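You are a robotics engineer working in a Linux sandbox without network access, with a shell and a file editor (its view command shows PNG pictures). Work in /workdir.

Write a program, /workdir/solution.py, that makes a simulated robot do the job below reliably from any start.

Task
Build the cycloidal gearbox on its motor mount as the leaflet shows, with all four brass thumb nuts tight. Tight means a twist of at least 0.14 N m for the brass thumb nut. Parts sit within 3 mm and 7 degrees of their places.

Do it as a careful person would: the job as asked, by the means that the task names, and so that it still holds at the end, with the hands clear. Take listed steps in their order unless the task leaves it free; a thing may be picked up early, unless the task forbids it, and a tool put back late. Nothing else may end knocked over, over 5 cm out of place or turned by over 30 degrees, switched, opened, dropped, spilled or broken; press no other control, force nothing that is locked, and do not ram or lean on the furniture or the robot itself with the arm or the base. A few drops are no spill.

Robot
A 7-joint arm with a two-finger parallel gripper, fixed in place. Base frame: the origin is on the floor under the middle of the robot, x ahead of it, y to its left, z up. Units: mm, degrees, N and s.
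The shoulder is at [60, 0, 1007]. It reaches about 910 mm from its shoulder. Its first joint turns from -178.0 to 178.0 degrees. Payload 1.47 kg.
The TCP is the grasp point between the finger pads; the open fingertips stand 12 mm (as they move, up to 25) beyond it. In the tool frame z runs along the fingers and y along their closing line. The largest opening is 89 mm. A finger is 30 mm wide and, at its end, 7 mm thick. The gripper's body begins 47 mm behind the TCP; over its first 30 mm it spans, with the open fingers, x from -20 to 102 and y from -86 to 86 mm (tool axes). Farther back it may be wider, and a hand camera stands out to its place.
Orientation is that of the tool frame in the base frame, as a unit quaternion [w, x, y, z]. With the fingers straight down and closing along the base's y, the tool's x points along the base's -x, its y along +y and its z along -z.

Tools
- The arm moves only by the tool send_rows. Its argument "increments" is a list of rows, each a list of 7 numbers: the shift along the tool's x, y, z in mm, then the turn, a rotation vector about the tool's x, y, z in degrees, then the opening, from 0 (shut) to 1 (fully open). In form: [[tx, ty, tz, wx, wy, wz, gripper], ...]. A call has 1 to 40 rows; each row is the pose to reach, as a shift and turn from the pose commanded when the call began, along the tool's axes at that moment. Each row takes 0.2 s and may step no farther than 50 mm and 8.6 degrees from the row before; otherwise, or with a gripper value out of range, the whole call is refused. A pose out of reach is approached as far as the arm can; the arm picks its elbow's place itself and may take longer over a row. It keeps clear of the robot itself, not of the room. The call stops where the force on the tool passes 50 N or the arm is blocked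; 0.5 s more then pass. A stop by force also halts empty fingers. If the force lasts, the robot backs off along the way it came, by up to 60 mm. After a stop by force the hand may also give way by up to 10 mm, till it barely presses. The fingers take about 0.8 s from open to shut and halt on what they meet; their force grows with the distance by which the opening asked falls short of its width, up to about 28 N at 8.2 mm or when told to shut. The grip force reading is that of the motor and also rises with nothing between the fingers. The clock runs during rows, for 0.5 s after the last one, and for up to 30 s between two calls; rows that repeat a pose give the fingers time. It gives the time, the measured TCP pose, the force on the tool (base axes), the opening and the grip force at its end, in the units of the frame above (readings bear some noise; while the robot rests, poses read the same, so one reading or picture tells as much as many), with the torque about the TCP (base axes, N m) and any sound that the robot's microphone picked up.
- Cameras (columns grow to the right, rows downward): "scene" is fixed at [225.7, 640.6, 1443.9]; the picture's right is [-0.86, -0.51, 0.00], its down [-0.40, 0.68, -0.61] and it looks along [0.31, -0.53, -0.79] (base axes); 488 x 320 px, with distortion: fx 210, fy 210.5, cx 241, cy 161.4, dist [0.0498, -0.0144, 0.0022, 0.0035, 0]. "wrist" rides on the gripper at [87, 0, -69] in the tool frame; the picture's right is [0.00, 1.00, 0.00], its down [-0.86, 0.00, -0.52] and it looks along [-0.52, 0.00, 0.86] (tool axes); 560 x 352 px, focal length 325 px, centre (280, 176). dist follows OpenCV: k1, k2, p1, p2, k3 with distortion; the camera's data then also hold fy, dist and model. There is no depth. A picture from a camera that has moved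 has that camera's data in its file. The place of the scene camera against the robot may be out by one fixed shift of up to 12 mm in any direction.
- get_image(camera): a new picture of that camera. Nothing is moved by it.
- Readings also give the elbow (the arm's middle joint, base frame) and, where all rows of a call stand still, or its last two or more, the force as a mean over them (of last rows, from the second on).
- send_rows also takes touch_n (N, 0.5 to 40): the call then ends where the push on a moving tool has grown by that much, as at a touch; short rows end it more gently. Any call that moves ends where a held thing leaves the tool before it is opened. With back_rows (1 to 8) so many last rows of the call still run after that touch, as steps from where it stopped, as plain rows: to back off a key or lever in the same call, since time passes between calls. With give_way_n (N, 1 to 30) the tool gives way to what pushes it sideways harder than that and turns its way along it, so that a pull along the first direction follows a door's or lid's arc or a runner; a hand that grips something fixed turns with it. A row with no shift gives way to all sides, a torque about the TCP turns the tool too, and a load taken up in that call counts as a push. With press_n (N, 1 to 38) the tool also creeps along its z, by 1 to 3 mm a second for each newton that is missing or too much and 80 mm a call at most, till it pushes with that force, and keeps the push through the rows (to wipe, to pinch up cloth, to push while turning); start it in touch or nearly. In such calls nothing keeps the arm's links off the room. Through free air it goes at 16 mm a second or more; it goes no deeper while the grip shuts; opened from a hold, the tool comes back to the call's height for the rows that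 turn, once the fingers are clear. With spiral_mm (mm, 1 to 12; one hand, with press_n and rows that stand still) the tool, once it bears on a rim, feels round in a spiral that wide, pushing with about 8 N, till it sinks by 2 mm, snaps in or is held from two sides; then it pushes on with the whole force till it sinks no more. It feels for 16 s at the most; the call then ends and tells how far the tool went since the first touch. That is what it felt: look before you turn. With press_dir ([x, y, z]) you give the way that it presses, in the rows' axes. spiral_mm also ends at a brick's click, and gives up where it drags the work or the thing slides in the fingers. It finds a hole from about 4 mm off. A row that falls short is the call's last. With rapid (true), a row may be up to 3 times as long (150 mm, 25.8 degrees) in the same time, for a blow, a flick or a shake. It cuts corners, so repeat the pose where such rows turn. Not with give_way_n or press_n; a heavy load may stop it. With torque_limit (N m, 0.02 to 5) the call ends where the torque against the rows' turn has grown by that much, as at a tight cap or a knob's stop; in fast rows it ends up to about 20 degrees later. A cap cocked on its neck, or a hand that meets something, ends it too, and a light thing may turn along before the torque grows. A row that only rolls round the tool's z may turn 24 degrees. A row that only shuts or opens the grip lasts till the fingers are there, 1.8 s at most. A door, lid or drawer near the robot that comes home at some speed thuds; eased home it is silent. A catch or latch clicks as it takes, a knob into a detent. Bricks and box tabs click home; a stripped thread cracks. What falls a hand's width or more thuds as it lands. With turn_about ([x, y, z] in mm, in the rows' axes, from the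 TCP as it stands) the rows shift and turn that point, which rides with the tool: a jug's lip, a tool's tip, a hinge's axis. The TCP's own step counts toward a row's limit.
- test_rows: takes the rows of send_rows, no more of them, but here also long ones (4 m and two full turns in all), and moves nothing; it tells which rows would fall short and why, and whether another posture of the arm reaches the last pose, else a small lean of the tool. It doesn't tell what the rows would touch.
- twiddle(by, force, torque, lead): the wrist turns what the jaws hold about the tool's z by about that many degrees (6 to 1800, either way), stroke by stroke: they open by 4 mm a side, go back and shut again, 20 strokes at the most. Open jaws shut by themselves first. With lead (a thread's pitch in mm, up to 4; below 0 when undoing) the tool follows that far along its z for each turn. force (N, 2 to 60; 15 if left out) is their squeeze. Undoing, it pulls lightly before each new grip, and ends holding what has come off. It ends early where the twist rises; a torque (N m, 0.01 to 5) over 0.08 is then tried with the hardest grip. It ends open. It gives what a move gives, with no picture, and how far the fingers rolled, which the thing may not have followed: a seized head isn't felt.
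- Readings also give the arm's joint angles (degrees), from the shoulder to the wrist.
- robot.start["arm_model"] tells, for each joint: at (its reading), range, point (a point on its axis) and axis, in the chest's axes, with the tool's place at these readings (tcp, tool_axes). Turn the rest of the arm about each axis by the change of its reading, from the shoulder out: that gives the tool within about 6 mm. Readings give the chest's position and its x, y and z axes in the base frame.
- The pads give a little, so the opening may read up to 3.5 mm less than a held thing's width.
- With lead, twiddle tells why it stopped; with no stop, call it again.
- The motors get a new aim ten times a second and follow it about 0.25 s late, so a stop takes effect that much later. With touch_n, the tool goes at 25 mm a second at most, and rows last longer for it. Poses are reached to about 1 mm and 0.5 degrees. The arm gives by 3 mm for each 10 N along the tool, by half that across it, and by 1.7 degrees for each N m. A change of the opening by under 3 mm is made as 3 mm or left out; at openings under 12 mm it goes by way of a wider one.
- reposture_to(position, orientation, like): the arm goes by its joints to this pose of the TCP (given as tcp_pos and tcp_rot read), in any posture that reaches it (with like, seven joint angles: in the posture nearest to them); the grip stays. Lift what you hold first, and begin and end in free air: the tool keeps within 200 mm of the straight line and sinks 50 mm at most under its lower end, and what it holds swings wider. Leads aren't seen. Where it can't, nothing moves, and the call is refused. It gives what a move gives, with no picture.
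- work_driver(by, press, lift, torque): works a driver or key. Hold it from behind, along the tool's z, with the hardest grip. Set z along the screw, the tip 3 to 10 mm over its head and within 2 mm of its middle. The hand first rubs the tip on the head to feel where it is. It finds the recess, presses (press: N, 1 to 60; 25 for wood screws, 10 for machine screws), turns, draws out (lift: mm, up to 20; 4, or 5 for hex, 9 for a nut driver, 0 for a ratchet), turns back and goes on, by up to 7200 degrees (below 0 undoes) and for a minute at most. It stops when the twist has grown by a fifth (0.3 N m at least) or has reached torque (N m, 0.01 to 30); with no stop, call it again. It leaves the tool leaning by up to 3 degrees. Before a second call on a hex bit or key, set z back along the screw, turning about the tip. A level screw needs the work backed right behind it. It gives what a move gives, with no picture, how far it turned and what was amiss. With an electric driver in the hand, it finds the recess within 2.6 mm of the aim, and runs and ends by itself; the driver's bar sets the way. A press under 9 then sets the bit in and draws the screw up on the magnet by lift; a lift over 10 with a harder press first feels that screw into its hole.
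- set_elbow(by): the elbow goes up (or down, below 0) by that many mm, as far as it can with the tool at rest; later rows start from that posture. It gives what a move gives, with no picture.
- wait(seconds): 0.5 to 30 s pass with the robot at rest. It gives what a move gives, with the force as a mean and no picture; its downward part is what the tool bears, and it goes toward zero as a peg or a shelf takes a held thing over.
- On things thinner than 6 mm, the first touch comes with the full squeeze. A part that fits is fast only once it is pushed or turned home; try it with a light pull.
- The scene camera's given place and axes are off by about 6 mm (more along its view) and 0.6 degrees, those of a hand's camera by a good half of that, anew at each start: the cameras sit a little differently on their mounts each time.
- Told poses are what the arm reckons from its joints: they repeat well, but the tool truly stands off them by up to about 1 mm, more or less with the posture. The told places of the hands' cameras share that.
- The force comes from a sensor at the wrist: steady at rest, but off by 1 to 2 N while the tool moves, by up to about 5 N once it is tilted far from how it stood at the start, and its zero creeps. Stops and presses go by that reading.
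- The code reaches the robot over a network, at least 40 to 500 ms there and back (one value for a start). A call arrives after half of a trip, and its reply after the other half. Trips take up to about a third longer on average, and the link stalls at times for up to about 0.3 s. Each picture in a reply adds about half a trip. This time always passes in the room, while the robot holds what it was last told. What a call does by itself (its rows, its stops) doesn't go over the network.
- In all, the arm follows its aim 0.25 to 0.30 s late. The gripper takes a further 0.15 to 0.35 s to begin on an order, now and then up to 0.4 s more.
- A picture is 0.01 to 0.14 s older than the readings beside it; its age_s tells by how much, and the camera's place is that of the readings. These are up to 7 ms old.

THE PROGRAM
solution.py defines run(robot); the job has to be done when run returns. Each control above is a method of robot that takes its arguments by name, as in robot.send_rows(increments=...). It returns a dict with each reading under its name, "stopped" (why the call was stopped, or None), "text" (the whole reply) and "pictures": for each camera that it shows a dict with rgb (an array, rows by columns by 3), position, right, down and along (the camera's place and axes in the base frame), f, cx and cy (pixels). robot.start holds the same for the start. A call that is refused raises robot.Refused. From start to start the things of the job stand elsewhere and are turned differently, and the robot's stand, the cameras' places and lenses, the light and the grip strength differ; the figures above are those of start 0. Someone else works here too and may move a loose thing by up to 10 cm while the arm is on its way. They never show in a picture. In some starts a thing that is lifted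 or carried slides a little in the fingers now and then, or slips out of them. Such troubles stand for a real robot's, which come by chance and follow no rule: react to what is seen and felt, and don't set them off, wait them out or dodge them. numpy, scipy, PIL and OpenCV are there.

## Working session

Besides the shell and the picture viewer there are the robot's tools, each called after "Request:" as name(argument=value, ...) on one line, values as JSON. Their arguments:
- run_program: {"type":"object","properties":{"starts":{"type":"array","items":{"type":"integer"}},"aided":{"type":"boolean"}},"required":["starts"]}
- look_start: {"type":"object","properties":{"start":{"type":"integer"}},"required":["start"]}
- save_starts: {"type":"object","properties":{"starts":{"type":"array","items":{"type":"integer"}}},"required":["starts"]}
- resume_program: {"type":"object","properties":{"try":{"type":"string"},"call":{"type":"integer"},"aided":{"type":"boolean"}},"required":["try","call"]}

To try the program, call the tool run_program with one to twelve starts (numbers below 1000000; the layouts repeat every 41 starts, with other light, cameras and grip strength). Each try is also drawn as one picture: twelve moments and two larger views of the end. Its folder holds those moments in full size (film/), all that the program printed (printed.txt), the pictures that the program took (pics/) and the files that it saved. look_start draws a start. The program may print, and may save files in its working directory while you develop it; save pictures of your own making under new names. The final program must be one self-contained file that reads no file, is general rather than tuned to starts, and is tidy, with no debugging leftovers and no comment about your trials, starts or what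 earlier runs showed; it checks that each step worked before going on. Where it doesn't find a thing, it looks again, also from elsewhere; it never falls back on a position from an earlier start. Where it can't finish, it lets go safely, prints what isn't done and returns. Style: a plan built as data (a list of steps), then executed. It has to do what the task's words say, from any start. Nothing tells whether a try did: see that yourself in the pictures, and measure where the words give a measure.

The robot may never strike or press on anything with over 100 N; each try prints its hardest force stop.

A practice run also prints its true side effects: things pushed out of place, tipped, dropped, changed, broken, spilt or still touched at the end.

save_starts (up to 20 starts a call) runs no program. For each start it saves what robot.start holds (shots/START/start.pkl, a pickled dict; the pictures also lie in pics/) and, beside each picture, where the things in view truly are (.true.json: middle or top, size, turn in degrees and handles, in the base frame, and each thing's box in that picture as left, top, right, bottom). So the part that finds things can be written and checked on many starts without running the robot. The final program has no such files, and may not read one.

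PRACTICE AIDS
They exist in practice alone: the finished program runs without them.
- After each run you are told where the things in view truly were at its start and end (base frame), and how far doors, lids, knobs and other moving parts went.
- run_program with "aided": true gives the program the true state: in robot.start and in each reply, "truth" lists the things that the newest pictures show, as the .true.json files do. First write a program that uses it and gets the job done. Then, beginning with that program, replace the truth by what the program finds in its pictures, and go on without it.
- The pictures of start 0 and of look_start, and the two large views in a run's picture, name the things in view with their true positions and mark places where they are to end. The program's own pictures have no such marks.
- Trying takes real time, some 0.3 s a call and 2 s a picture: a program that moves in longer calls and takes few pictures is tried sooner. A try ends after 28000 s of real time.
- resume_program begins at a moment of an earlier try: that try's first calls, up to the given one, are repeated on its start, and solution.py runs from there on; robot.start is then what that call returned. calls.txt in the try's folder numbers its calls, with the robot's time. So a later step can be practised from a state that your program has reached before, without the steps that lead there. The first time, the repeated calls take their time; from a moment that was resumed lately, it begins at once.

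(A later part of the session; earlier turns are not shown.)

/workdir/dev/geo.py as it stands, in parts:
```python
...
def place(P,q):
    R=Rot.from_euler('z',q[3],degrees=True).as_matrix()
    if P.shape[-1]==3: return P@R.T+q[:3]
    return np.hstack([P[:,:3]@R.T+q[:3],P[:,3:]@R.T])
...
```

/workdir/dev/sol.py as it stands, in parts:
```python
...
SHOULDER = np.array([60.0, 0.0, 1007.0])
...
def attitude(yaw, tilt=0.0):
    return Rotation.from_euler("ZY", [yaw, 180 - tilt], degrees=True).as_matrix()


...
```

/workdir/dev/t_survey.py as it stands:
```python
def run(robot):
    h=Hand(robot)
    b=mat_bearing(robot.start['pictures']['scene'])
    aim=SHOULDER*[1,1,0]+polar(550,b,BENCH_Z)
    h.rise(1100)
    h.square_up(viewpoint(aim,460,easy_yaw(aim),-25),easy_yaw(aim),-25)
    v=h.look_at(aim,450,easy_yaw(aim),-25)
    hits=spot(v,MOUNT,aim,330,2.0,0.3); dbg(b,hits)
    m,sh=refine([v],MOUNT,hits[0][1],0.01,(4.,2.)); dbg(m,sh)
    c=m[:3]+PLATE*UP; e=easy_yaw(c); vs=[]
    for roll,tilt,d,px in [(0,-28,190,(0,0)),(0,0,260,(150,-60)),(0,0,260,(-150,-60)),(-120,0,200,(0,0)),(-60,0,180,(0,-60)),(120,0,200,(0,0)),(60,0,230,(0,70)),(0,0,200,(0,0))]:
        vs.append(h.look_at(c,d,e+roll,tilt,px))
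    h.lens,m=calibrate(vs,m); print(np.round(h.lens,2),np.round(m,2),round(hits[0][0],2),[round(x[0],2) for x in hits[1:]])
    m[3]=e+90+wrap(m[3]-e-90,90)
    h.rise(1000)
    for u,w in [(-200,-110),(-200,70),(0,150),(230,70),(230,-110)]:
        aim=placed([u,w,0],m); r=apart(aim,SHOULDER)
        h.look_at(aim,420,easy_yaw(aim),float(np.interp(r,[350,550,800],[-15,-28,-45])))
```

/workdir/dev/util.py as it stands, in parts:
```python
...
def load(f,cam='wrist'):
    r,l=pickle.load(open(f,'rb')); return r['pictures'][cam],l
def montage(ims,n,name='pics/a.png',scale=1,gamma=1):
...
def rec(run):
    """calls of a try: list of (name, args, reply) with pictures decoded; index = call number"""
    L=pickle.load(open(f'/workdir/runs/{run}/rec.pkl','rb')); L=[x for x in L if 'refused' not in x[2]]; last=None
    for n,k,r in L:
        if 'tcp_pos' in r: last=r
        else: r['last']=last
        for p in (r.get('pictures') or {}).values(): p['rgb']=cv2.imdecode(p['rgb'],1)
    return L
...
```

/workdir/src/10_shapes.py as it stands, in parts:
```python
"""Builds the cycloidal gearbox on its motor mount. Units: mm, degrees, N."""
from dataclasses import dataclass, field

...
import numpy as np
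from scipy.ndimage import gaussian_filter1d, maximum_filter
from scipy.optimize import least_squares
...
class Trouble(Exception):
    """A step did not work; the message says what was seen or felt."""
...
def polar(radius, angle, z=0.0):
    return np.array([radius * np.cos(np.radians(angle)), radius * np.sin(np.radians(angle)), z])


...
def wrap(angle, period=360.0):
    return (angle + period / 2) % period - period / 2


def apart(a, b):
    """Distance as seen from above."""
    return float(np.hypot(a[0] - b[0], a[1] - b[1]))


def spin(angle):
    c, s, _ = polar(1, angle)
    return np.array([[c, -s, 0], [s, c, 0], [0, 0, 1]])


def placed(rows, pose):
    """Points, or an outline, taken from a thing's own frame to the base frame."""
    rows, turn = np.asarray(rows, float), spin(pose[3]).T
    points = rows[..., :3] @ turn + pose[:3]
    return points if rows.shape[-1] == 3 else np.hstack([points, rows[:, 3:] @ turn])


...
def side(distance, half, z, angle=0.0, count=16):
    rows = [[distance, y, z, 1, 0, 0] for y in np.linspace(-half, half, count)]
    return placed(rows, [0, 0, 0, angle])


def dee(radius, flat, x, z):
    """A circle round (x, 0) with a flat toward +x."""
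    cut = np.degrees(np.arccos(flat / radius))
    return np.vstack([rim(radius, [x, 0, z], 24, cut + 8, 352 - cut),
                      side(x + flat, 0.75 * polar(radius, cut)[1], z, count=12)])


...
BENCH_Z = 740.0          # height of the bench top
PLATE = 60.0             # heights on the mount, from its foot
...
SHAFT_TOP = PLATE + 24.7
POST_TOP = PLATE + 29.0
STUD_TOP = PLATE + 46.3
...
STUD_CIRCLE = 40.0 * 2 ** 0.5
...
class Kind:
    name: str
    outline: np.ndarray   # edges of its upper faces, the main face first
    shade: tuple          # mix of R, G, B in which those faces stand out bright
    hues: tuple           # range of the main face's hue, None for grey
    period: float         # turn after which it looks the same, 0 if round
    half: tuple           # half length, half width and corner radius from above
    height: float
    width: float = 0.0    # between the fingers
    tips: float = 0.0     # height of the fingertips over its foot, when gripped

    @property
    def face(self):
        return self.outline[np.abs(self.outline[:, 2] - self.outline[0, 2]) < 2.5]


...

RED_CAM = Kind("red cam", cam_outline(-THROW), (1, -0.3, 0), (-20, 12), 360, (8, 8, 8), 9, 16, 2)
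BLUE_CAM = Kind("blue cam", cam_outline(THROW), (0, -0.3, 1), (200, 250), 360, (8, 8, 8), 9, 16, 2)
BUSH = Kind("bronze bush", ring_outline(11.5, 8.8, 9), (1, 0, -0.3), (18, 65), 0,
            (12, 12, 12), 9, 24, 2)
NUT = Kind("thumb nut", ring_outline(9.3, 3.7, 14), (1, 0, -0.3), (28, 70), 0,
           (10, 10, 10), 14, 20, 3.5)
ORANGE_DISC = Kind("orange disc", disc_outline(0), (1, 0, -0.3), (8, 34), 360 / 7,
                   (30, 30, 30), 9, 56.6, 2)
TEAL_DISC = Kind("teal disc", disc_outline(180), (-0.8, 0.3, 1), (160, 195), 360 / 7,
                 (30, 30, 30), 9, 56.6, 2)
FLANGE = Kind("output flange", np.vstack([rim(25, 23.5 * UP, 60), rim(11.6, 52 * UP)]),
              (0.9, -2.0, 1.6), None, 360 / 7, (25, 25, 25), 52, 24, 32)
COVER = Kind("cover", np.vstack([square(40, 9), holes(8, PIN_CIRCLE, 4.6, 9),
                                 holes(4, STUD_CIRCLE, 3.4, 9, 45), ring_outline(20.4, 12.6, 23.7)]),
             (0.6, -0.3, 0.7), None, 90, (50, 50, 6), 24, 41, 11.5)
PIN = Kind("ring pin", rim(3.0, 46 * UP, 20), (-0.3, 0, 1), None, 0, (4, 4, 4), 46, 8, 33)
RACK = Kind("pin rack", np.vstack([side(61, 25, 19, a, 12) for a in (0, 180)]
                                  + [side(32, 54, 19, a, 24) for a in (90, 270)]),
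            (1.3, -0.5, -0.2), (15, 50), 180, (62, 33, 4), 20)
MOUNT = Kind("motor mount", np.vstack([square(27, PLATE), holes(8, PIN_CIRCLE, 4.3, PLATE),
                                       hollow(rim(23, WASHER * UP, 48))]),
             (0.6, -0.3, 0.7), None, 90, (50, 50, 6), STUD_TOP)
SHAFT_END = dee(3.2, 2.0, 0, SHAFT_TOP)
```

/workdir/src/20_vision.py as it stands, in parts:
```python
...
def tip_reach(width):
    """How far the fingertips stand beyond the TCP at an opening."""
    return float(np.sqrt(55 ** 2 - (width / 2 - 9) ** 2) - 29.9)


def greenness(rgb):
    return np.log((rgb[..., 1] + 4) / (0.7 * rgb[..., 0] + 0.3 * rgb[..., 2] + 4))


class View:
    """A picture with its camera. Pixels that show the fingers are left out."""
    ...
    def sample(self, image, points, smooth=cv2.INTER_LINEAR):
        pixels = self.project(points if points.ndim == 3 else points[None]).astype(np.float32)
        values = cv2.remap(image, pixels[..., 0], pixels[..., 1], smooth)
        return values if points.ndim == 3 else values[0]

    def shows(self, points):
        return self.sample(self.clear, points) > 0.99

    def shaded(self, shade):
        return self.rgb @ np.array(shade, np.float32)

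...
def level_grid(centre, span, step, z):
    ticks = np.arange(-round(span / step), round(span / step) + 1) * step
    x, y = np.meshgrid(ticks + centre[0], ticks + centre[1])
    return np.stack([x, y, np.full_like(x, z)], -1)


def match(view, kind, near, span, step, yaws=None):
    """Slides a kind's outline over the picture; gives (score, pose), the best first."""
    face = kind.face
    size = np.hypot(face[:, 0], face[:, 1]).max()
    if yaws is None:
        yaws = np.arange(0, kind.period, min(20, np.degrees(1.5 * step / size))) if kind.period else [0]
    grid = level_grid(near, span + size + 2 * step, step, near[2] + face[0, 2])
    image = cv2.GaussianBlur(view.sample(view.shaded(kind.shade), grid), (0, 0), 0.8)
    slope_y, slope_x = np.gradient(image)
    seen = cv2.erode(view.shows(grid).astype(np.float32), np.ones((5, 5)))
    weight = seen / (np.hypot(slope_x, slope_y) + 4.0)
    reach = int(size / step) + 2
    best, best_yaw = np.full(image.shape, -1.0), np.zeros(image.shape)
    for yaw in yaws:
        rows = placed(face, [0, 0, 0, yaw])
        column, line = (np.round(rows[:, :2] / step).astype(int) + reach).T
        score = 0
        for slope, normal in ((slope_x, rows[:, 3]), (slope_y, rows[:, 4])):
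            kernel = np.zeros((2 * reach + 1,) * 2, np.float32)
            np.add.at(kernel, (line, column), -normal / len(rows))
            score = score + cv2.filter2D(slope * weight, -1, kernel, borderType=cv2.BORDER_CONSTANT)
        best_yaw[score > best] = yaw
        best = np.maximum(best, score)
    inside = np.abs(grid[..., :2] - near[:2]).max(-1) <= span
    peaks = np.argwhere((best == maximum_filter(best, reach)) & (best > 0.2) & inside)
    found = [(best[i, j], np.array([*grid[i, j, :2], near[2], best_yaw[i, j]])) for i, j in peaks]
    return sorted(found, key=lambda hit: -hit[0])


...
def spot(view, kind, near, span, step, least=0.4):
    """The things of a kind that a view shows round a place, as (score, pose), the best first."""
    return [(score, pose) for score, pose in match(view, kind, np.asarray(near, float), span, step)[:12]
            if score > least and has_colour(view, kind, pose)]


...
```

```bash
cd /workdir && python3 - <<'E'
import re
s=open('src/10_shapes.py').read()
s=s.replace("shade: tuple          # mix of R, G, B in which","shade: tuple          # mix of R, G, B and greenness in which")
s=s.replace("(0.9, -2.0, 1.6), None","(0, -0.3, 0, -250), None")
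s=s.replace("side(61, 25, 19, a, 12)","side(62, 25, 20, a, 12)").replace("side(32, 54, 19, a, 24)","side(32, 54, 20, a, 24)").replace("(62, 33, 4), 20)","(62, 32, 4), 20)")
s=s.replace("(-20, 12), 360","(-20, 20), 360").replace("(18, 65), 0","(25, 75), 0").replace("(28, 70), 0","(33, 80), 0").replace("(15, 50), 180","(15, 65), 180")
s=s.replace('''SHAFT_END =''','''RACK_HOLES = np.array([[x, y, 5.0] for y in (-16, 16) for x in (-45, -15, 15, 45)])
LEAFLET_HALF, LEAFLET_DEPTH, LEAFLET_HEIGHT = 210.0, 193.0, 265.0
SHAFT_END =''')
open('src/10_shapes.py','w').write(s)
s=open('src/20_vision.py').read()
s=s.replace("        return self.rgb @ np.array(shade, np.float32)","        return np.dstack([self.rgb, greenness(self.rgb)])[..., :len(shade)] @ np.float32(shade)")
s=s.replace("min(20, np.degrees(1.5 * step / size))) if kind.period else [0]","step * (30 if size < 10 else 100 / size)) if kind.period else [0]")
s+='''def shaft_flat(view, mount):
    """The yaw of the flat on the motor shaft, which faces one of the plate's sides."""
    hits = match(view, SHAFT, mount, 0.9, 0.15, mount[3] + np.array([0, 90, 180, 270]))
    if not hits:
        raise Trouble("the flat of the motor shaft is not seen")
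    return hits[0][1][3]


'''
open('src/20_vision.py','w').write(s)
s=open('src/10_shapes.py').read()
s=s.replace("SHAFT_END = dee(3.2, 2.0, 0, SHAFT_TOP)",'SHAFT = Kind("motor shaft", dee(3.2, 1.9, 0, SHAFT_TOP), (0.3, 0.4, 0.3), None, 360, (4, 4, 4), SHAFT_TOP)')
open('src/10_shapes.py','w').write(s)
E
cat > src/40_bench.py <<'E'
# ---------------------------------------------------------------- the bench

LOOSE = {RACK: 1, COVER: 1, ORANGE_DISC: 1, TEAL_DISC: 1, FLANGE: 1, BUSH: 2, NUT: 4, RED_CAM: 1, BLUE_CAM: 1}
MAP_STEP = 4.0


@dataclass(eq=False)
class Thing:
    kind: Kind
    pose: np.ndarray
    score: float = 1.0


def hand_points(opening):
    """Points on the hull of the fingers, the gripper and its camera, in the tool frame."""
    points = []
    for back in np.arange(0, 70, 6.0):
        thickness = min(42, 8 + max(0, back - 22))
        points += [[x, way * (opening / 2 + y), tip_reach(opening) - back]
                   for x in np.linspace(-1, 1, 5) * (15 if back < 45 else 20)
                   for y in (1, thickness / 2, thickness) for way in (-1, 1)]
    points += [[x, y, -47] for x in (-20, 0, 20) for y in np.linspace(-1, 1, 13) * (opening / 2 + 42)]
    points += [[x, y, -47] for x in np.linspace(32, 102, 8) for y in np.linspace(-35, 35, 7)]
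    points += [[40 * np.cos(a), 55 * np.sin(a), z] for a in np.linspace(0, 2 * np.pi, 28) for z in (-77, -120, -240)]
    return np.array(points)


def distance_outside(points, pose, half):
    """How far points lie outside a rounded rectangle, as seen from above."""
    over = np.abs((points - pose[:3]) @ spin(pose[3]))[..., :2] - (np.array(half[:2]) - half[2])
    return np.linalg.norm(np.maximum(over, 0), axis=-1) + np.minimum(over.max(-1), 0) - half[2]


class Bench:
    """What is known of the bench: the mat, the leaflet, the mount and the loose things."""

    def __init__(self, mount):
        self.mount = mount
        self.leaflet = None
        self.things, self.built = [], []
        self.grid = level_grid(mount, 600, MAP_STEP, BENCH_Z)
        self.mat = np.zeros(self.grid.shape[:2], bool)
        self.seen = np.zeros(self.grid.shape[:2], bool)

    def all(self, kind):
        return [thing for thing in self.things if thing.kind is kind]

    def left(self, kind):
        return LOOSE[kind] - sum(thing.kind is kind for thing in self.built)

    def take_in(self, view, kinds=LOOSE):
        """Adds what a view shows of the mat and of loose things."""
        green, shown = greenness(cv2.blur(view.sample(view.rgb, self.grid), (2, 2))), view.shows(self.grid)
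        if (green[shown] > 0.12).any():
            self.mat |= shown & (green > np.median(green[shown & (green > 0.12)]) - 0.1)
        self.seen |= shown
        middle = view.place + view.axes[:, 2] * (BENCH_Z - view.place[2]) / view.axes[2, 2]
        span = 0.85 * np.linalg.norm(middle - view.place)
        for kind in kinds:
            if self.left(kind):
                step = 1.0 if kind.half[0] < 15 else 1.5 if kind.half[0] < 40 else 2.0
                for score, pose in spot(view, kind, middle, span, step, 0.5):
                    self.add(Thing(kind, pose, score))

    def add(self, new):
        """Keeps the clearest sightings that do not overlap, as many as the kit has."""
        if not self.on_mat(new) or distance_outside(new.pose[:3], self.mount, MOUNT.half) < new.kind.half[1]:
            return
        kept = []
        for thing in sorted(self.things + [new], key=lambda thing: -thing.score):
            free = all(self.gap(thing, other) > -3 for other in kept)
            if free and sum(other.kind is thing.kind for other in kept) < self.left(thing.kind):
                kept.append(thing)
        self.things = kept

    @staticmethod
    def gap(one, other):
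        small, large = sorted((one, other), key=lambda thing: thing.kind.half[0])
        return distance_outside(small.pose[:3], large.pose, large.kind.half) - small.kind.half[1]

    def on_mat(self, thing):
        outside = distance_outside(self.grid, thing.pose, thing.kind.half)
        round_it = (outside > 3) & (outside < 20)
        return round_it.any() and self.mat[round_it].mean() > 0.35

    def find_leaflet(self):
        """Finds the leaflet's foot as a notch of its width in the mat."""
        evidence = np.where(self.mat, 1, np.where(self.seen, -1, 0)).astype(np.float32)
        offsets = level_grid((0, 0), LEAFLET_HALF + 50, MAP_STEP, 0)
        best = 0.55
        for yaw in np.arange(0, 360, 2.0):
            x, y, _ = np.moveaxis(offsets @ spin(yaw), -1, 0)
            out, behind = np.abs(x) - LEAFLET_HALF, (y > 0) & (y < 28)
            areas = [(1, (out < 0) & (y < 0) & (y > -16)), (-1, (out < 0) & behind),
                     (1, (out > 0) & (out < 24) & behind), (-1, (out < 0) & (out > -24) & behind)]
            kernel = sum(sign * area / area.sum() for sign, area in areas) / 4
            score = cv2.filter2D(evidence, -1, kernel.astype(np.float32), borderType=cv2.BORDER_CONSTANT)
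            if score.max() > best:
                best, self.leaflet = score.max(), np.r_[self.grid.reshape(-1, 3)[score.argmax()], yaw]

    def blocks(self, without=None):
        """Everything in the way, as (pose, half sizes, height)."""
        blocks = [(self.mount, (65, 50, 0), 6), (self.mount, MOUNT.half, PLATE), (self.mount, SHAFT.half, SHAFT_TOP)]
        for angle in (45, 135, 225, 315):
            post = np.r_[placed(polar(STUD_CIRCLE, angle), self.mount), 0]
            blocks += [(post, (6, 6, 6), POST_TOP), (post, (3, 3, 3), STUD_TOP)]
        for thing in self.things + self.built:
            if thing is not without:
                blocks.append((thing.pose, thing.kind.half, thing.kind.height))
            if thing.kind is RACK and getattr(without, "kind", None) is not PIN:
                blocks.append((thing.pose, (50, 21, 4), 51))
        return blocks

    def clearance(self, points, without=None):
        least = min(np.maximum(distance_outside(points, pose, half), points[:, 2] - pose[2] - height).min()
                    for pose, half, height in self.blocks(without))
        if self.leaflet is not None:
            x, y, z = ((points - self.leaflet[:3]) @ spin(self.leaflet[3])).T
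            off_face = (z * LEAFLET_DEPTH - y * LEAFLET_HEIGHT) / np.hypot(LEAFLET_DEPTH, LEAFLET_HEIGHT)
            outside = np.maximum.reduce([off_face, np.abs(x) - LEAFLET_HALF, z - LEAFLET_HEIGHT])
            least = min(least, outside.min() - 8)
        return float(least)

    def room(self, point, yaw, tilt, opening, without=None):
        """How much air the hand has round it at a pose."""
        return self.clearance(hand_points(round(opening)) @ attitude(yaw, tilt).T + point, without)

    def free_spot(self, without=None):
        """A roomy place on the mat within easy reach."""
        air = cv2.distanceTransform(binary_fill_holes(self.mat).astype(np.uint8), cv2.DIST_L2, 5) * MAP_STEP
        for pose, half, height in self.blocks(without):
            air = np.minimum(air, distance_outside(self.grid, pose, half) - (35 if height > 55 else 0))
        reach = np.linalg.norm(self.grid[..., :2] - SHOULDER[:2], axis=-1)
        merit = np.minimum(air, 75) - np.maximum(np.abs(reach - 490) - 110, 0) - np.abs(reach - 490) / 50
        return self.grid.reshape(-1, 3)[merit.argmax()]


E
sed -i 's/from scipy.ndimage import gaussian_filter1d/from scipy.ndimage import binary_fill_holes, gaussian_filter1d/; s/^from dataclasses import dataclass, field/from dataclasses import dataclass\nfrom functools import lru_cache/' src/10_shapes.py
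sed -i 's/^def hand_points/@lru_cache(maxsize=None)\ndef hand_points/' src/40_bench.py
cat > build.sh <<'E'
#!/bin/bash
# build.sh [test file]: dev build of solution.py
cd /workdir; cat src/*.py $1 dev/rec.py > solution.py; cp solution.py dev/sol.py; python3 -c "import sys; sys.path.insert(0,'dev'); import sol"
E
chmod +x build.sh; ./build.sh dev/t_survey.py
cat > dev/det.py <<'E'
from util import *
import sol as S,time
D=pickle.load(open('dev/survey.pkl','rb'))
KM={'red cam':S.RED_CAM,'blue cam':S.BLUE_CAM,'bronze bush':S.BUSH,'orange lobed disc':S.ORANGE_DISC,'teal lobed disc':S.TEAL_DISC,'dark output flange':S.FLANGE,'square gearbox cover':S.COVER,'brass thumb nut':S.NUT,'wooden pin block':S.RACK}
t0=time.time(); ims=[]
for s,(P,lens,m,th) in D.items():
    v=S.View(P[1],lens,88.8)
    sc=[round(float((S.match(v,S.SHAFT,m,.9,.15,[m[3]+a])or[[0]])[0][0]),2) for a in (0,90,180,270)]
    b=S.Bench(m)
    for i in (0,9,10,11,12,13): b.take_in(S.View(P[i],lens,88.8))
    b.find_leaflet()
    lf=[(S.placed([0,96.5,133],b.leaflet)-x['centre']).round().tolist()+[S.wrap(b.leaflet[3]-x['yaw']).item()] for x in th if 'leaflet' in x['name']] if b.leaflet is not None else None
    miss=[x['name'] for x in th if x['name'] in KM and not any(S.apart(t.pose,x['centre'])<5 for t in b.all(KM[x['name']]))]
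    print(s,sc,len(b.things),'miss',miss,'low',[(t.kind.name,round(float(t.score),2)) for t in b.things if t.score<.76],lf)
    im=(np.dstack([b.seen,b.mat,b.seen])*160).astype(np.uint8); im[np.linalg.norm(b.grid-b.free_spot(),axis=2)<15]=255; ims.append(im[::-1])
print(time.time()-t0); montage(ims,6,scale=.7)
E
python3 dev/det.py
```

```text
0 [0.79, 0.54, 0.69, 0.48] 13 miss [] low [] [[5.0, -1.0, 0.0, 0.0]]
2 [0.74, 0.58, 0.68, 0.55] 13 miss [] low [] []
5 [0.8, 0.57, 0.67, 0.55] 13 miss [] low [('output flange', 0.74)] []
7 [0.75, 0.55, 0.65, 0.52] 13 miss [] low [('blue cam', 0.76), ('output flange', 0.73)] [[1.0, 4.0, 0.0, 0.0]]
10 [0.78, 0.54, 0.69, 0.52] 13 miss [] low [] [[2.0, 2.0, 0.0, 1.0]]
12 [0.79, 0.57, 0.0, 0.55] 13 miss [] low [('output flange', 0.7)] [[5.0, 2.0, 0.0, 0.0]]
13 [0.68, 0.48, 0.0, 0.48] 13 miss [] low [] [[3.0, 1.0, 0.0, 0.0]]
16 [0.79, 0.49, 0.0, 0.47] 13 miss [] low [('output flange', 0.54)] [[1.0, 2.0, 0.0, -1.0]]
22 [0.0, 0.76, 0.56, 0.65] 13 miss [] low [('output flange', 0.75), ('pin rack', 0.65), ('cover', 0.57), ('thumb nut', 0.52)] [[-4.0, 2.0, 0.0, -1.0]]
30 [0.77, 0.56, 0.7, 0.54] 13 miss [] low [] []
33 [0.83, 0.47, 0.68, 0.0] 13 miss [] low [] []
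39 [0.8, 0.0, 0.0, 0.4] 13 miss [] low [] [[6.0, 2.0, 0.0, -1.0]]
267.6037576198578
```

View /workdir/pics/a.png

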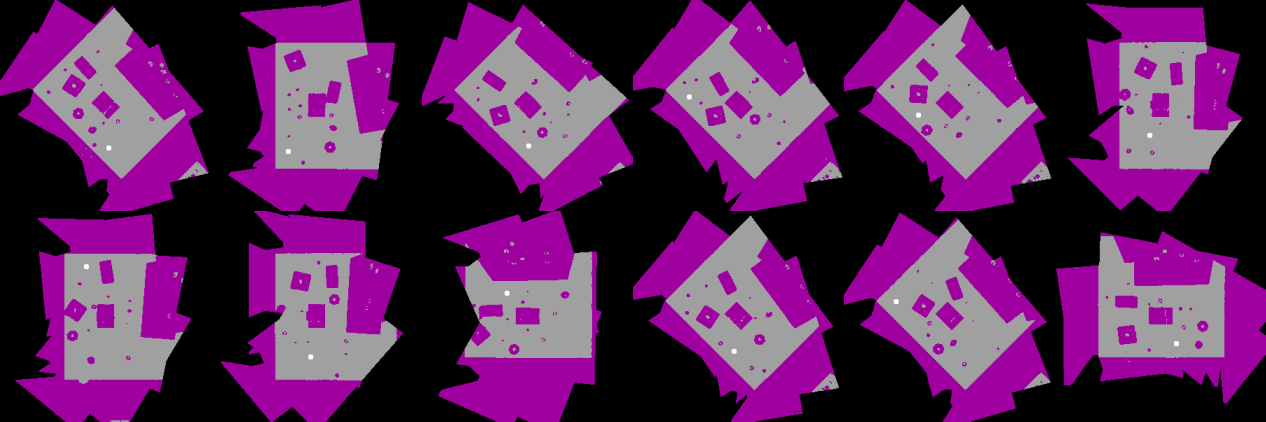

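```bash
cd /workdir && cat build.sh && cat src/10_shapes.py src/20_vision.py
```

```text
#!/bin/bash
# build.sh [test file]: dev build of solution.py
cd /workdir; cat src/*.py $1 dev/rec.py > solution.py; cp solution.py dev/sol.py; python3 -c "import sys; sys.path.insert(0,'dev'); import sol"
"""Builds the cycloidal gearbox on its motor mount. Units: mm, degrees, N."""
from dataclasses import dataclass
from functools import lru_cache

import cv2
import numpy as np
from scipy.ndimage import binary_fill_holes, gaussian_filter1d, maximum_filter
from scipy.optimize import least_squares
from scipy.spatial.transform import Rotation


class Trouble(Exception):
    """A step did not work; the message says what was seen or felt."""


# ---------------------------------------------------------------- geometry
# The pose of an upright thing is [x, y, z of its foot, yaw]. An outline is an
# array of rows [point, normal]; the normal points away from the face it bounds.

UP = np.array([0.0, 0.0, 1.0])


def polar(radius, angle, z=0.0):
    return np.array([radius * np.cos(np.radians(angle)), radius * np.sin(np.radians(angle)), z])


def heading(vector):
    return float(np.degrees(np.arctan2(vector[1], vector[0])))


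def wrap(angle, period=360.0):
    return (angle + period / 2) % period - period / 2


def apart(a, b):
    """Distance as seen from above."""
    return float(np.hypot(a[0] - b[0], a[1] - b[1]))


def spin(angle):
    c, s, _ = polar(1, angle)
    return np.array([[c, -s, 0], [s, c, 0], [0, 0, 1]])


def placed(rows, pose):
    """Points, or an outline, taken from a thing's own frame to the base frame."""
    rows, turn = np.asarray(rows, float), spin(pose[3]).T
    points = rows[..., :3] @ turn + pose[:3]
    return points if rows.shape[-1] == 3 else np.hstack([points, rows[:, 3:] @ turn])


def rim(radius, centre, count=40, start=0.0, end=360.0):
    angles = start + (np.arange(count) + 0.5) * (end - start) / count
    return np.array([[*(polar(radius, a) + centre), *polar(1, a)] for a in angles])


def hollow(outline):
    return outline * [1, 1, 1, -1, -1, -1]


def holes(number, circle, radius, z, first=0.0):
    return np.vstack([hollow(rim(radius, polar(circle, first + 360 * k / number, z), 14))
                      for k in range(number)])


def side(distance, half, z, angle=0.0, count=16):
    rows = [[distance, y, z, 1, 0, 0] for y in np.linspace(-half, half, count)]
    return placed(rows, [0, 0, 0, angle])


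def dee(radius, flat, x, z):
    """A circle round (x, 0) with a flat toward +x."""
    cut = np.degrees(np.arccos(flat / radius))
    return np.vstack([rim(radius, [x, 0, z], 24, cut + 8, 352 - cut),
                      side(x + flat, 0.75 * polar(radius, cut)[1], z, count=12)])


def lobes(valley, z):
    a = np.linspace(0, 2 * np.pi, 98, endpoint=False)
    radius = 27.85 - 1.8 * np.cos(7 * a) - 0.19 * np.cos(14 * a)
    points = np.stack([radius * np.cos(a), radius * np.sin(a), np.full_like(a, z)], 1)
    normals = np.cross(np.roll(points, -1, 0) - np.roll(points, 1, 0), UP)
    normals /= np.linalg.norm(normals, axis=1, keepdims=True)
    return placed(np.hstack([points, normals]), [0, 0, 0, valley])


# ---------------------------------------------------------------- the kit

BENCH_Z = 740.0          # height of the bench top
PLATE = 60.0             # heights on the mount, from its foot
WASHER = PLATE + 1.8
SHAFT_TOP = PLATE + 24.7
POST_TOP = PLATE + 29.0
STUD_TOP = PLATE + 46.3
THROW = 1.8              # eccentricity of the cams
PIN_CIRCLE = 32.0
STUD_CIRCLE = 40.0 * 2 ** 0.5


@dataclass(eq=False)
class Kind:
    name: str
    outline: np.ndarray   # edges of its upper faces, the main face first
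    shade: tuple          # mix of R, G, B and greenness in which those faces stand out bright
    hues: tuple           # range of the main face's hue, None for grey
    period: float         # turn after which it looks the same, 0 if round
    half: tuple           # half length, half width and corner radius from above
    height: float
    width: float = 0.0    # between the fingers
    tips: float = 0.0     # height of the fingertips over its foot, when gripped

    @property
    def face(self):
        return self.outline[np.abs(self.outline[:, 2] - self.outline[0, 2]) < 2.5]


def cam_outline(offset):
    return np.vstack([rim(7.6, 9 * UP), hollow(dee(4.6, 3.4, offset, 9))])


def ring_outline(outer, inner, z):
    return np.vstack([rim(outer, z * UP), hollow(rim(inner, z * UP, 28))])


def disc_outline(valley):
    return np.vstack([lobes(valley, 9), holes(7, 19, 4.3, 9), hollow(rim(12.3, 9 * UP))])


def square(half, z):
    return np.vstack([side(50, half, z, 90 * k) for k in range(4)])


RED_CAM = Kind("red cam", cam_outline(-THROW), (1, -0.3, 0), (-20, 20), 360, (8, 8, 8), 9, 16, 2)
BLUE_CAM = Kind("blue cam", cam_outline(THROW), (0, -0.3, 1), (200, 250), 360, (8, 8, 8), 9, 16, 2)
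BUSH = Kind("bronze bush", ring_outline(11.5, 8.8, 9), (1, 0, -0.3), (25, 75), 0,
            (12, 12, 12), 9, 24, 2)
NUT = Kind("thumb nut", ring_outline(9.3, 3.7, 14), (1, 0, -0.3), (33, 80), 0,
           (10, 10, 10), 14, 20, 3.5)
ORANGE_DISC = Kind("orange disc", disc_outline(0), (1, 0, -0.3), (8, 34), 360 / 7,
                   (30, 30, 30), 9, 56.6, 2)
TEAL_DISC = Kind("teal disc", disc_outline(180), (-0.8, 0.3, 1), (160, 195), 360 / 7,
                 (30, 30, 30), 9, 56.6, 2)
FLANGE = Kind("output flange", np.vstack([rim(25, 23.5 * UP, 60), rim(11.6, 52 * UP)]),
              (0, -0.3, 0, -250), None, 360 / 7, (25, 25, 25), 52, 24, 32)
COVER = Kind("cover", np.vstack([square(40, 9), holes(8, PIN_CIRCLE, 4.6, 9),
                                 holes(4, STUD_CIRCLE, 3.4, 9, 45), ring_outline(20.4, 12.6, 23.7)]),
             (0.6, -0.3, 0.7), None, 90, (50, 50, 6), 24, 41, 11.5)
PIN = Kind("ring pin", rim(3.0, 46 * UP, 20), (-0.3, 0, 1), None, 0, (4, 4, 4), 46, 8, 33)
RACK = Kind("pin rack", np.vstack([side(62, 25, 20, a, 12) for a in (0, 180)]
                                  + [side(32, 54, 20, a, 24) for a in (90, 270)]),
            (1.3, -0.5, -0.2), (15, 65), 180, (62, 32, 4), 20)
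MOUNT = Kind("motor mount", np.vstack([square(27, PLATE), holes(8, PIN_CIRCLE, 4.3, PLATE),
                                       hollow(rim(23, WASHER * UP, 48))]),
             (0.6, -0.3, 0.7), None, 90, (50, 50, 6), STUD_TOP)
RACK_HOLES = np.array([[x, y, 5.0] for y in (-16, 16) for x in (-45, -15, 15, 45)])
LEAFLET_HALF, LEAFLET_DEPTH, LEAFLET_HEIGHT = 210.0, 193.0, 265.0
SHAFT = Kind("motor shaft", dee(3.2, 1.9, 0, SHAFT_TOP), (0.3, 0.4, 0.3), None, 360, (4, 4, 4), SHAFT_TOP)


# ---------------------------------------------------------------- seeing

CAMERA_AT = np.array([87.0, 0.0, -69.0])                       # in the tool frame
CAMERA_AXES = np.array([[0, 1, 0], [-0.8562, 0, -0.5167], [-0.5167, 0, 0.8562]]).T
MAT_COLOUR = np.array([0.76, 1.0, 0.84])
# What may be amiss with the hand camera: shift, turn, focal length (%), distortion (%).
LENS_SPREAD = np.array([3.0, 3.0, 3.0, 0.5, 0.5, 0.5, 1.5, 2.0])


def tip_reach(width):
    """How far the fingertips stand beyond the TCP at an opening."""
    return float(np.sqrt(55 ** 2 - (width / 2 - 9) ** 2) - 29.9)


def greenness(rgb):
    return np.log((rgb[..., 1] + 4) / (0.7 * rgb[..., 0] + 0.3 * rgb[..., 2] + 4))


class View:
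    """A picture with its camera. Pixels that show the fingers are left out."""

    def __init__(self, picture, lens=np.zeros(8), width=None):
        self.rgb = np.asarray(picture["rgb"], np.float32)
        axes = np.array([picture["right"], picture["down"], picture["along"]], float).T
        self.told = np.array(picture["position"], float), Rotation.from_matrix(axes).as_matrix(), picture["f"]
        self.middle = np.array([picture["cx"], picture["cy"]]) - 0.5
        self.correct(lens)
        self.clear = np.zeros(self.rgb.shape[:2], np.float32)
        self.clear[2:-2, 2:-2] = 1
        if width is not None:
            tool = self.told[1] @ CAMERA_AXES.T
            for way in (-1, 1):
                finger = [[x, way * (width / 2 + y), tip_reach(width) - back]
                          for x in (-15, 15) for y, back in ((1, 0), (8, 0), (1, 60), (22, 60))]
                self.hide((np.array(finger) - CAMERA_AT) @ tool.T + self.told[0])

    def correct(self, lens):
        place, axes, focal = self.told
        self.place = place + axes @ lens[:3]
        self.axes = axes @ Rotation.from_rotvec(lens[3:6], degrees=True).as_matrix()
        self.focal, self.bulge = focal * (1 + lens[6] / 100), lens[7] / 100

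    def hide(self, points):
        """Leaves out what lies behind the hull of these points."""
        cv2.fillConvexPoly(self.clear, cv2.convexHull(self.project(points).round().astype(np.int32)), 0)

    def project(self, points):
        local = (points - self.place) @ self.axes
        flat = np.clip(local[..., :2] / np.maximum(local[..., 2:], 1.0), -2, 2)
        return flat * self.focal * (1 + self.bulge * (flat ** 2).sum(-1, keepdims=True)) + self.middle

    def sample(self, image, points, smooth=cv2.INTER_LINEAR):
        pixels = self.project(points if points.ndim == 3 else points[None]).astype(np.float32)
        values = cv2.remap(image, pixels[..., 0], pixels[..., 1], smooth)
        return values if points.ndim == 3 else values[0]

    def shows(self, points):
        return self.sample(self.clear, points) > 0.99

    def shaded(self, shade):
        return np.dstack([self.rgb, greenness(self.rgb)])[..., :len(shade)] @ np.float32(shade)

    def colour(self, points):
        """Hue and saturation at these points, with the green mat as the white balance."""
        pixels = self.rgb[::4, ::4].reshape(-1, 3)
        mat = pixels[(greenness(pixels) > 0.12) & (pixels[:, 1] > 35)]
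        gain = MAT_COLOUR / np.median(mat, 0) if len(mat) > 200 else np.ones(3) / 128
        rgb = np.median(self.sample(self.rgb, points), 0) * gain
        hue, saturation, _ = cv2.cvtColor(np.float32([[rgb]]), cv2.COLOR_RGB2HSV)[0, 0]
        return float(hue), float(saturation)


def level_grid(centre, span, step, z):
    ticks = np.arange(-round(span / step), round(span / step) + 1) * step
    x, y = np.meshgrid(ticks + centre[0], ticks + centre[1])
    return np.stack([x, y, np.full_like(x, z)], -1)


def match(view, kind, near, span, step, yaws=None):
    """Slides a kind's outline over the picture; gives (score, pose), the best first."""
    face = kind.face
    size = np.hypot(face[:, 0], face[:, 1]).max()
    if yaws is None:
        yaws = np.arange(0, kind.period, step * (30 if size < 10 else 100 / size)) if kind.period else [0]
    grid = level_grid(near, span + size + 2 * step, step, near[2] + face[0, 2])
    image = cv2.GaussianBlur(view.sample(view.shaded(kind.shade), grid), (0, 0), 0.8)
    slope_y, slope_x = np.gradient(image)
    seen = cv2.erode(view.shows(grid).astype(np.float32), np.ones((5, 5)))
    weight = seen / (np.hypot(slope_x, slope_y) + 4.0)
    reach = int(size / step) + 2
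    best, best_yaw = np.full(image.shape, -1.0), np.zeros(image.shape)
    for yaw in yaws:
        rows = placed(face, [0, 0, 0, yaw])
        column, line = (np.round(rows[:, :2] / step).astype(int) + reach).T
        score = 0
        for slope, normal in ((slope_x, rows[:, 3]), (slope_y, rows[:, 4])):
            kernel = np.zeros((2 * reach + 1,) * 2, np.float32)
            np.add.at(kernel, (line, column), -normal / len(rows))
            score = score + cv2.filter2D(slope * weight, -1, kernel, borderType=cv2.BORDER_CONSTANT)
        best_yaw[score > best] = yaw
        best = np.maximum(best, score)
    inside = np.abs(grid[..., :2] - near[:2]).max(-1) <= span
    peaks = np.argwhere((best == maximum_filter(best, reach)) & (best > 0.2) & inside)
    found = [(best[i, j], np.array([*grid[i, j, :2], near[2], best_yaw[i, j]])) for i, j in peaks]
    return sorted(found, key=lambda hit: -hit[0])


def has_colour(view, kind, pose):
    rows = placed(kind.face, pose)
    points = rows[:, :3] - (1.2 if kind.half[0] < 15 else 2.0) * rows[:, 3:]
    points = points[view.shows(points)]
    if len(points) < len(rows) / 3:
        return False
    hue, saturation = view.colour(points)
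    if kind.hues is None:
        return saturation < 0.3 and not (90 < hue < 170 and saturation > 0.15)
    return (hue - kind.hues[0]) % 360 <= kind.hues[1] - kind.hues[0] and saturation > 0.15


def find_edges(view, image, rows, window):
    """For each outline point: the pixel where the face ends, the edge's normal, and if it is there."""
    step = min(0.1, window / 10) if window < 2.5 else window / 25
    offsets = np.arange(-window - 3 * step, window + 3.5 * step, step)
    lines = rows[:, None, :3] + rows[:, None, 3:] * offsets[None, :, None]
    fall = -gaussian_filter1d(view.sample(image, lines, cv2.INTER_CUBIC), 0.2 / step, 1, order=1) / step
    at = fall.argmax(1)
    points = rows[:, :3] + rows[:, 3:] * offsets[at][:, None]
    pixel_size = np.linalg.norm(points - view.place, axis=1) / view.focal
    there = (at > 2) & (at < len(offsets) - 3) & (fall.max(1) * pixel_size > 4) & view.shows(points)
    pixels = view.project(points)
    along = view.project(points + 0.1 * np.cross(UP, rows[:, 3:])) - pixels
    along /= np.linalg.norm(along, axis=1, keepdims=True) + 1e-9
    return pixels, along[:, ::-1] * [1, -1], there


def fit(views, shade, model, guess, spread, windows=(2.0, 1.0, 0.8)):
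    """Adjusts the numbers of a model till its outline lies on the edges in the views.

    Gives the numbers and the share of the outline in view that lies on an edge."""
    guess, spread = np.array(guess, float), np.array(spread, float)
    images = [view.shaded(shade) for view in views]
    change = np.zeros(len(guess))
    for window in windows:
        rows = model(guess + change * spread)
        edges = [find_edges(view, image, rows, window) for view, image in zip(views, images)]

        def misses(trial):
            points = model(guess + trial * spread)[:, :3]
            return np.concatenate([((view.project(points) - pixels) * normals).sum(1)[there]
                                   for view, (pixels, normals, there) in zip(views, edges)])

        def softened(trial):
            miss, scale = misses(trial), max(0.4, window / 2)
            return np.concatenate([np.sign(miss) * scale * np.sqrt(np.log1p((miss / scale) ** 2)), trial])

        change = least_squares(softened, change, max_nfev=15).x
    on_edge = (np.abs(misses(change)) < 1.0).sum()
    in_view = sum(view.shows(rows[:, :3]).sum() for view in views)
    return guess + change * spread, on_edge / max(in_view, len(rows) * len(views) / 2)


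def refine(views, kind, pose, rise=0.01, windows=(2.0, 1.0, 0.8)):
    """Fits the pose of a thing; rise is how unsure its height is."""
    return fit(views, kind.shade, lambda trial: placed(kind.outline, trial), pose,
               [5, 5, rise, 20 if kind.period else 0.01], windows)


def spot(view, kind, near, span, step, least=0.4):
    """The things of a kind that a view shows round a place, as (score, pose), the best first."""
    return [(score, pose) for score, pose in match(view, kind, np.asarray(near, float), span, step)[:12]
            if score > least and has_colour(view, kind, pose)]


def mat_bearing(picture):
    """In which direction the green mat lies from the shoulder."""
    view = View(picture)
    grid = level_grid(SHOULDER, 800, 8, BENCH_Z)
    rgb = cv2.GaussianBlur(view.sample(view.rgb, grid), (0, 0), 1.5)
    usable = view.shows(grid) & (np.linalg.norm(grid[..., :2] - SHOULDER[:2], axis=-1) < 800)
    green = greenness(rgb)
    mat = usable & (green > np.mean(np.percentile(green[usable], [20, 95])))
    count, labels, sizes, _ = cv2.connectedComponentsWithStats(mat.astype(np.uint8))
    if count < 2:
        return 0.0
    return heading(grid[labels == 1 + sizes[1:, cv2.CC_STAT_AREA].argmax()].mean(0) - SHOULDER)


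def calibrate(views, mount):
    """Finds the hand camera's errors and the mount's pose from views all round the mount."""
    def model(numbers):
        for view in views:
            view.correct(numbers[:8])
        return placed(MOUNT.outline, numbers[8:])

    targets = []
    for view in views:
        hits = match(view, MOUNT, mount, 14, 0.8, mount[3] + np.arange(-4, 5, 2))
        if not hits:
            raise Trouble("the mount is missing in a close view")
        pose, _ = refine([view], MOUNT, hits[0][1], 8, (3.0, 1.5, 1.0))
        targets.append(view.project(placed(MOUNT.outline, pose)[::8, :3]))
    guess, spread = np.r_[np.zeros(8), mount], np.r_[LENS_SPREAD, 20, 20, 0.15, 10]

    def misses(change):
        points = model(guess + change * spread)[::8, :3]
        return np.concatenate([(view.project(points) - target).ravel()
                               for view, target in zip(views, targets)] + [change])

    rough = guess + least_squares(misses, np.zeros(12), loss="soft_l1").x * spread
    numbers, share = fit(views, MOUNT.shade, model, rough, spread, (1.2, 1.0))
    if share < 0.6:
        raise Trouble("the close views of the mount do not agree")
    return numbers[:8], numbers[8:]


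def shaft_flat(view, mount):
    """The yaw of the flat on the motor shaft, which faces one of the plate's sides."""
    hits = match(view, SHAFT, mount, 0.9, 0.15, mount[3] + np.array([0, 90, 180, 270]))
    if not hits:
        raise Trouble("the flat of the motor shaft is not seen")
    return hits[0][1][3]
```

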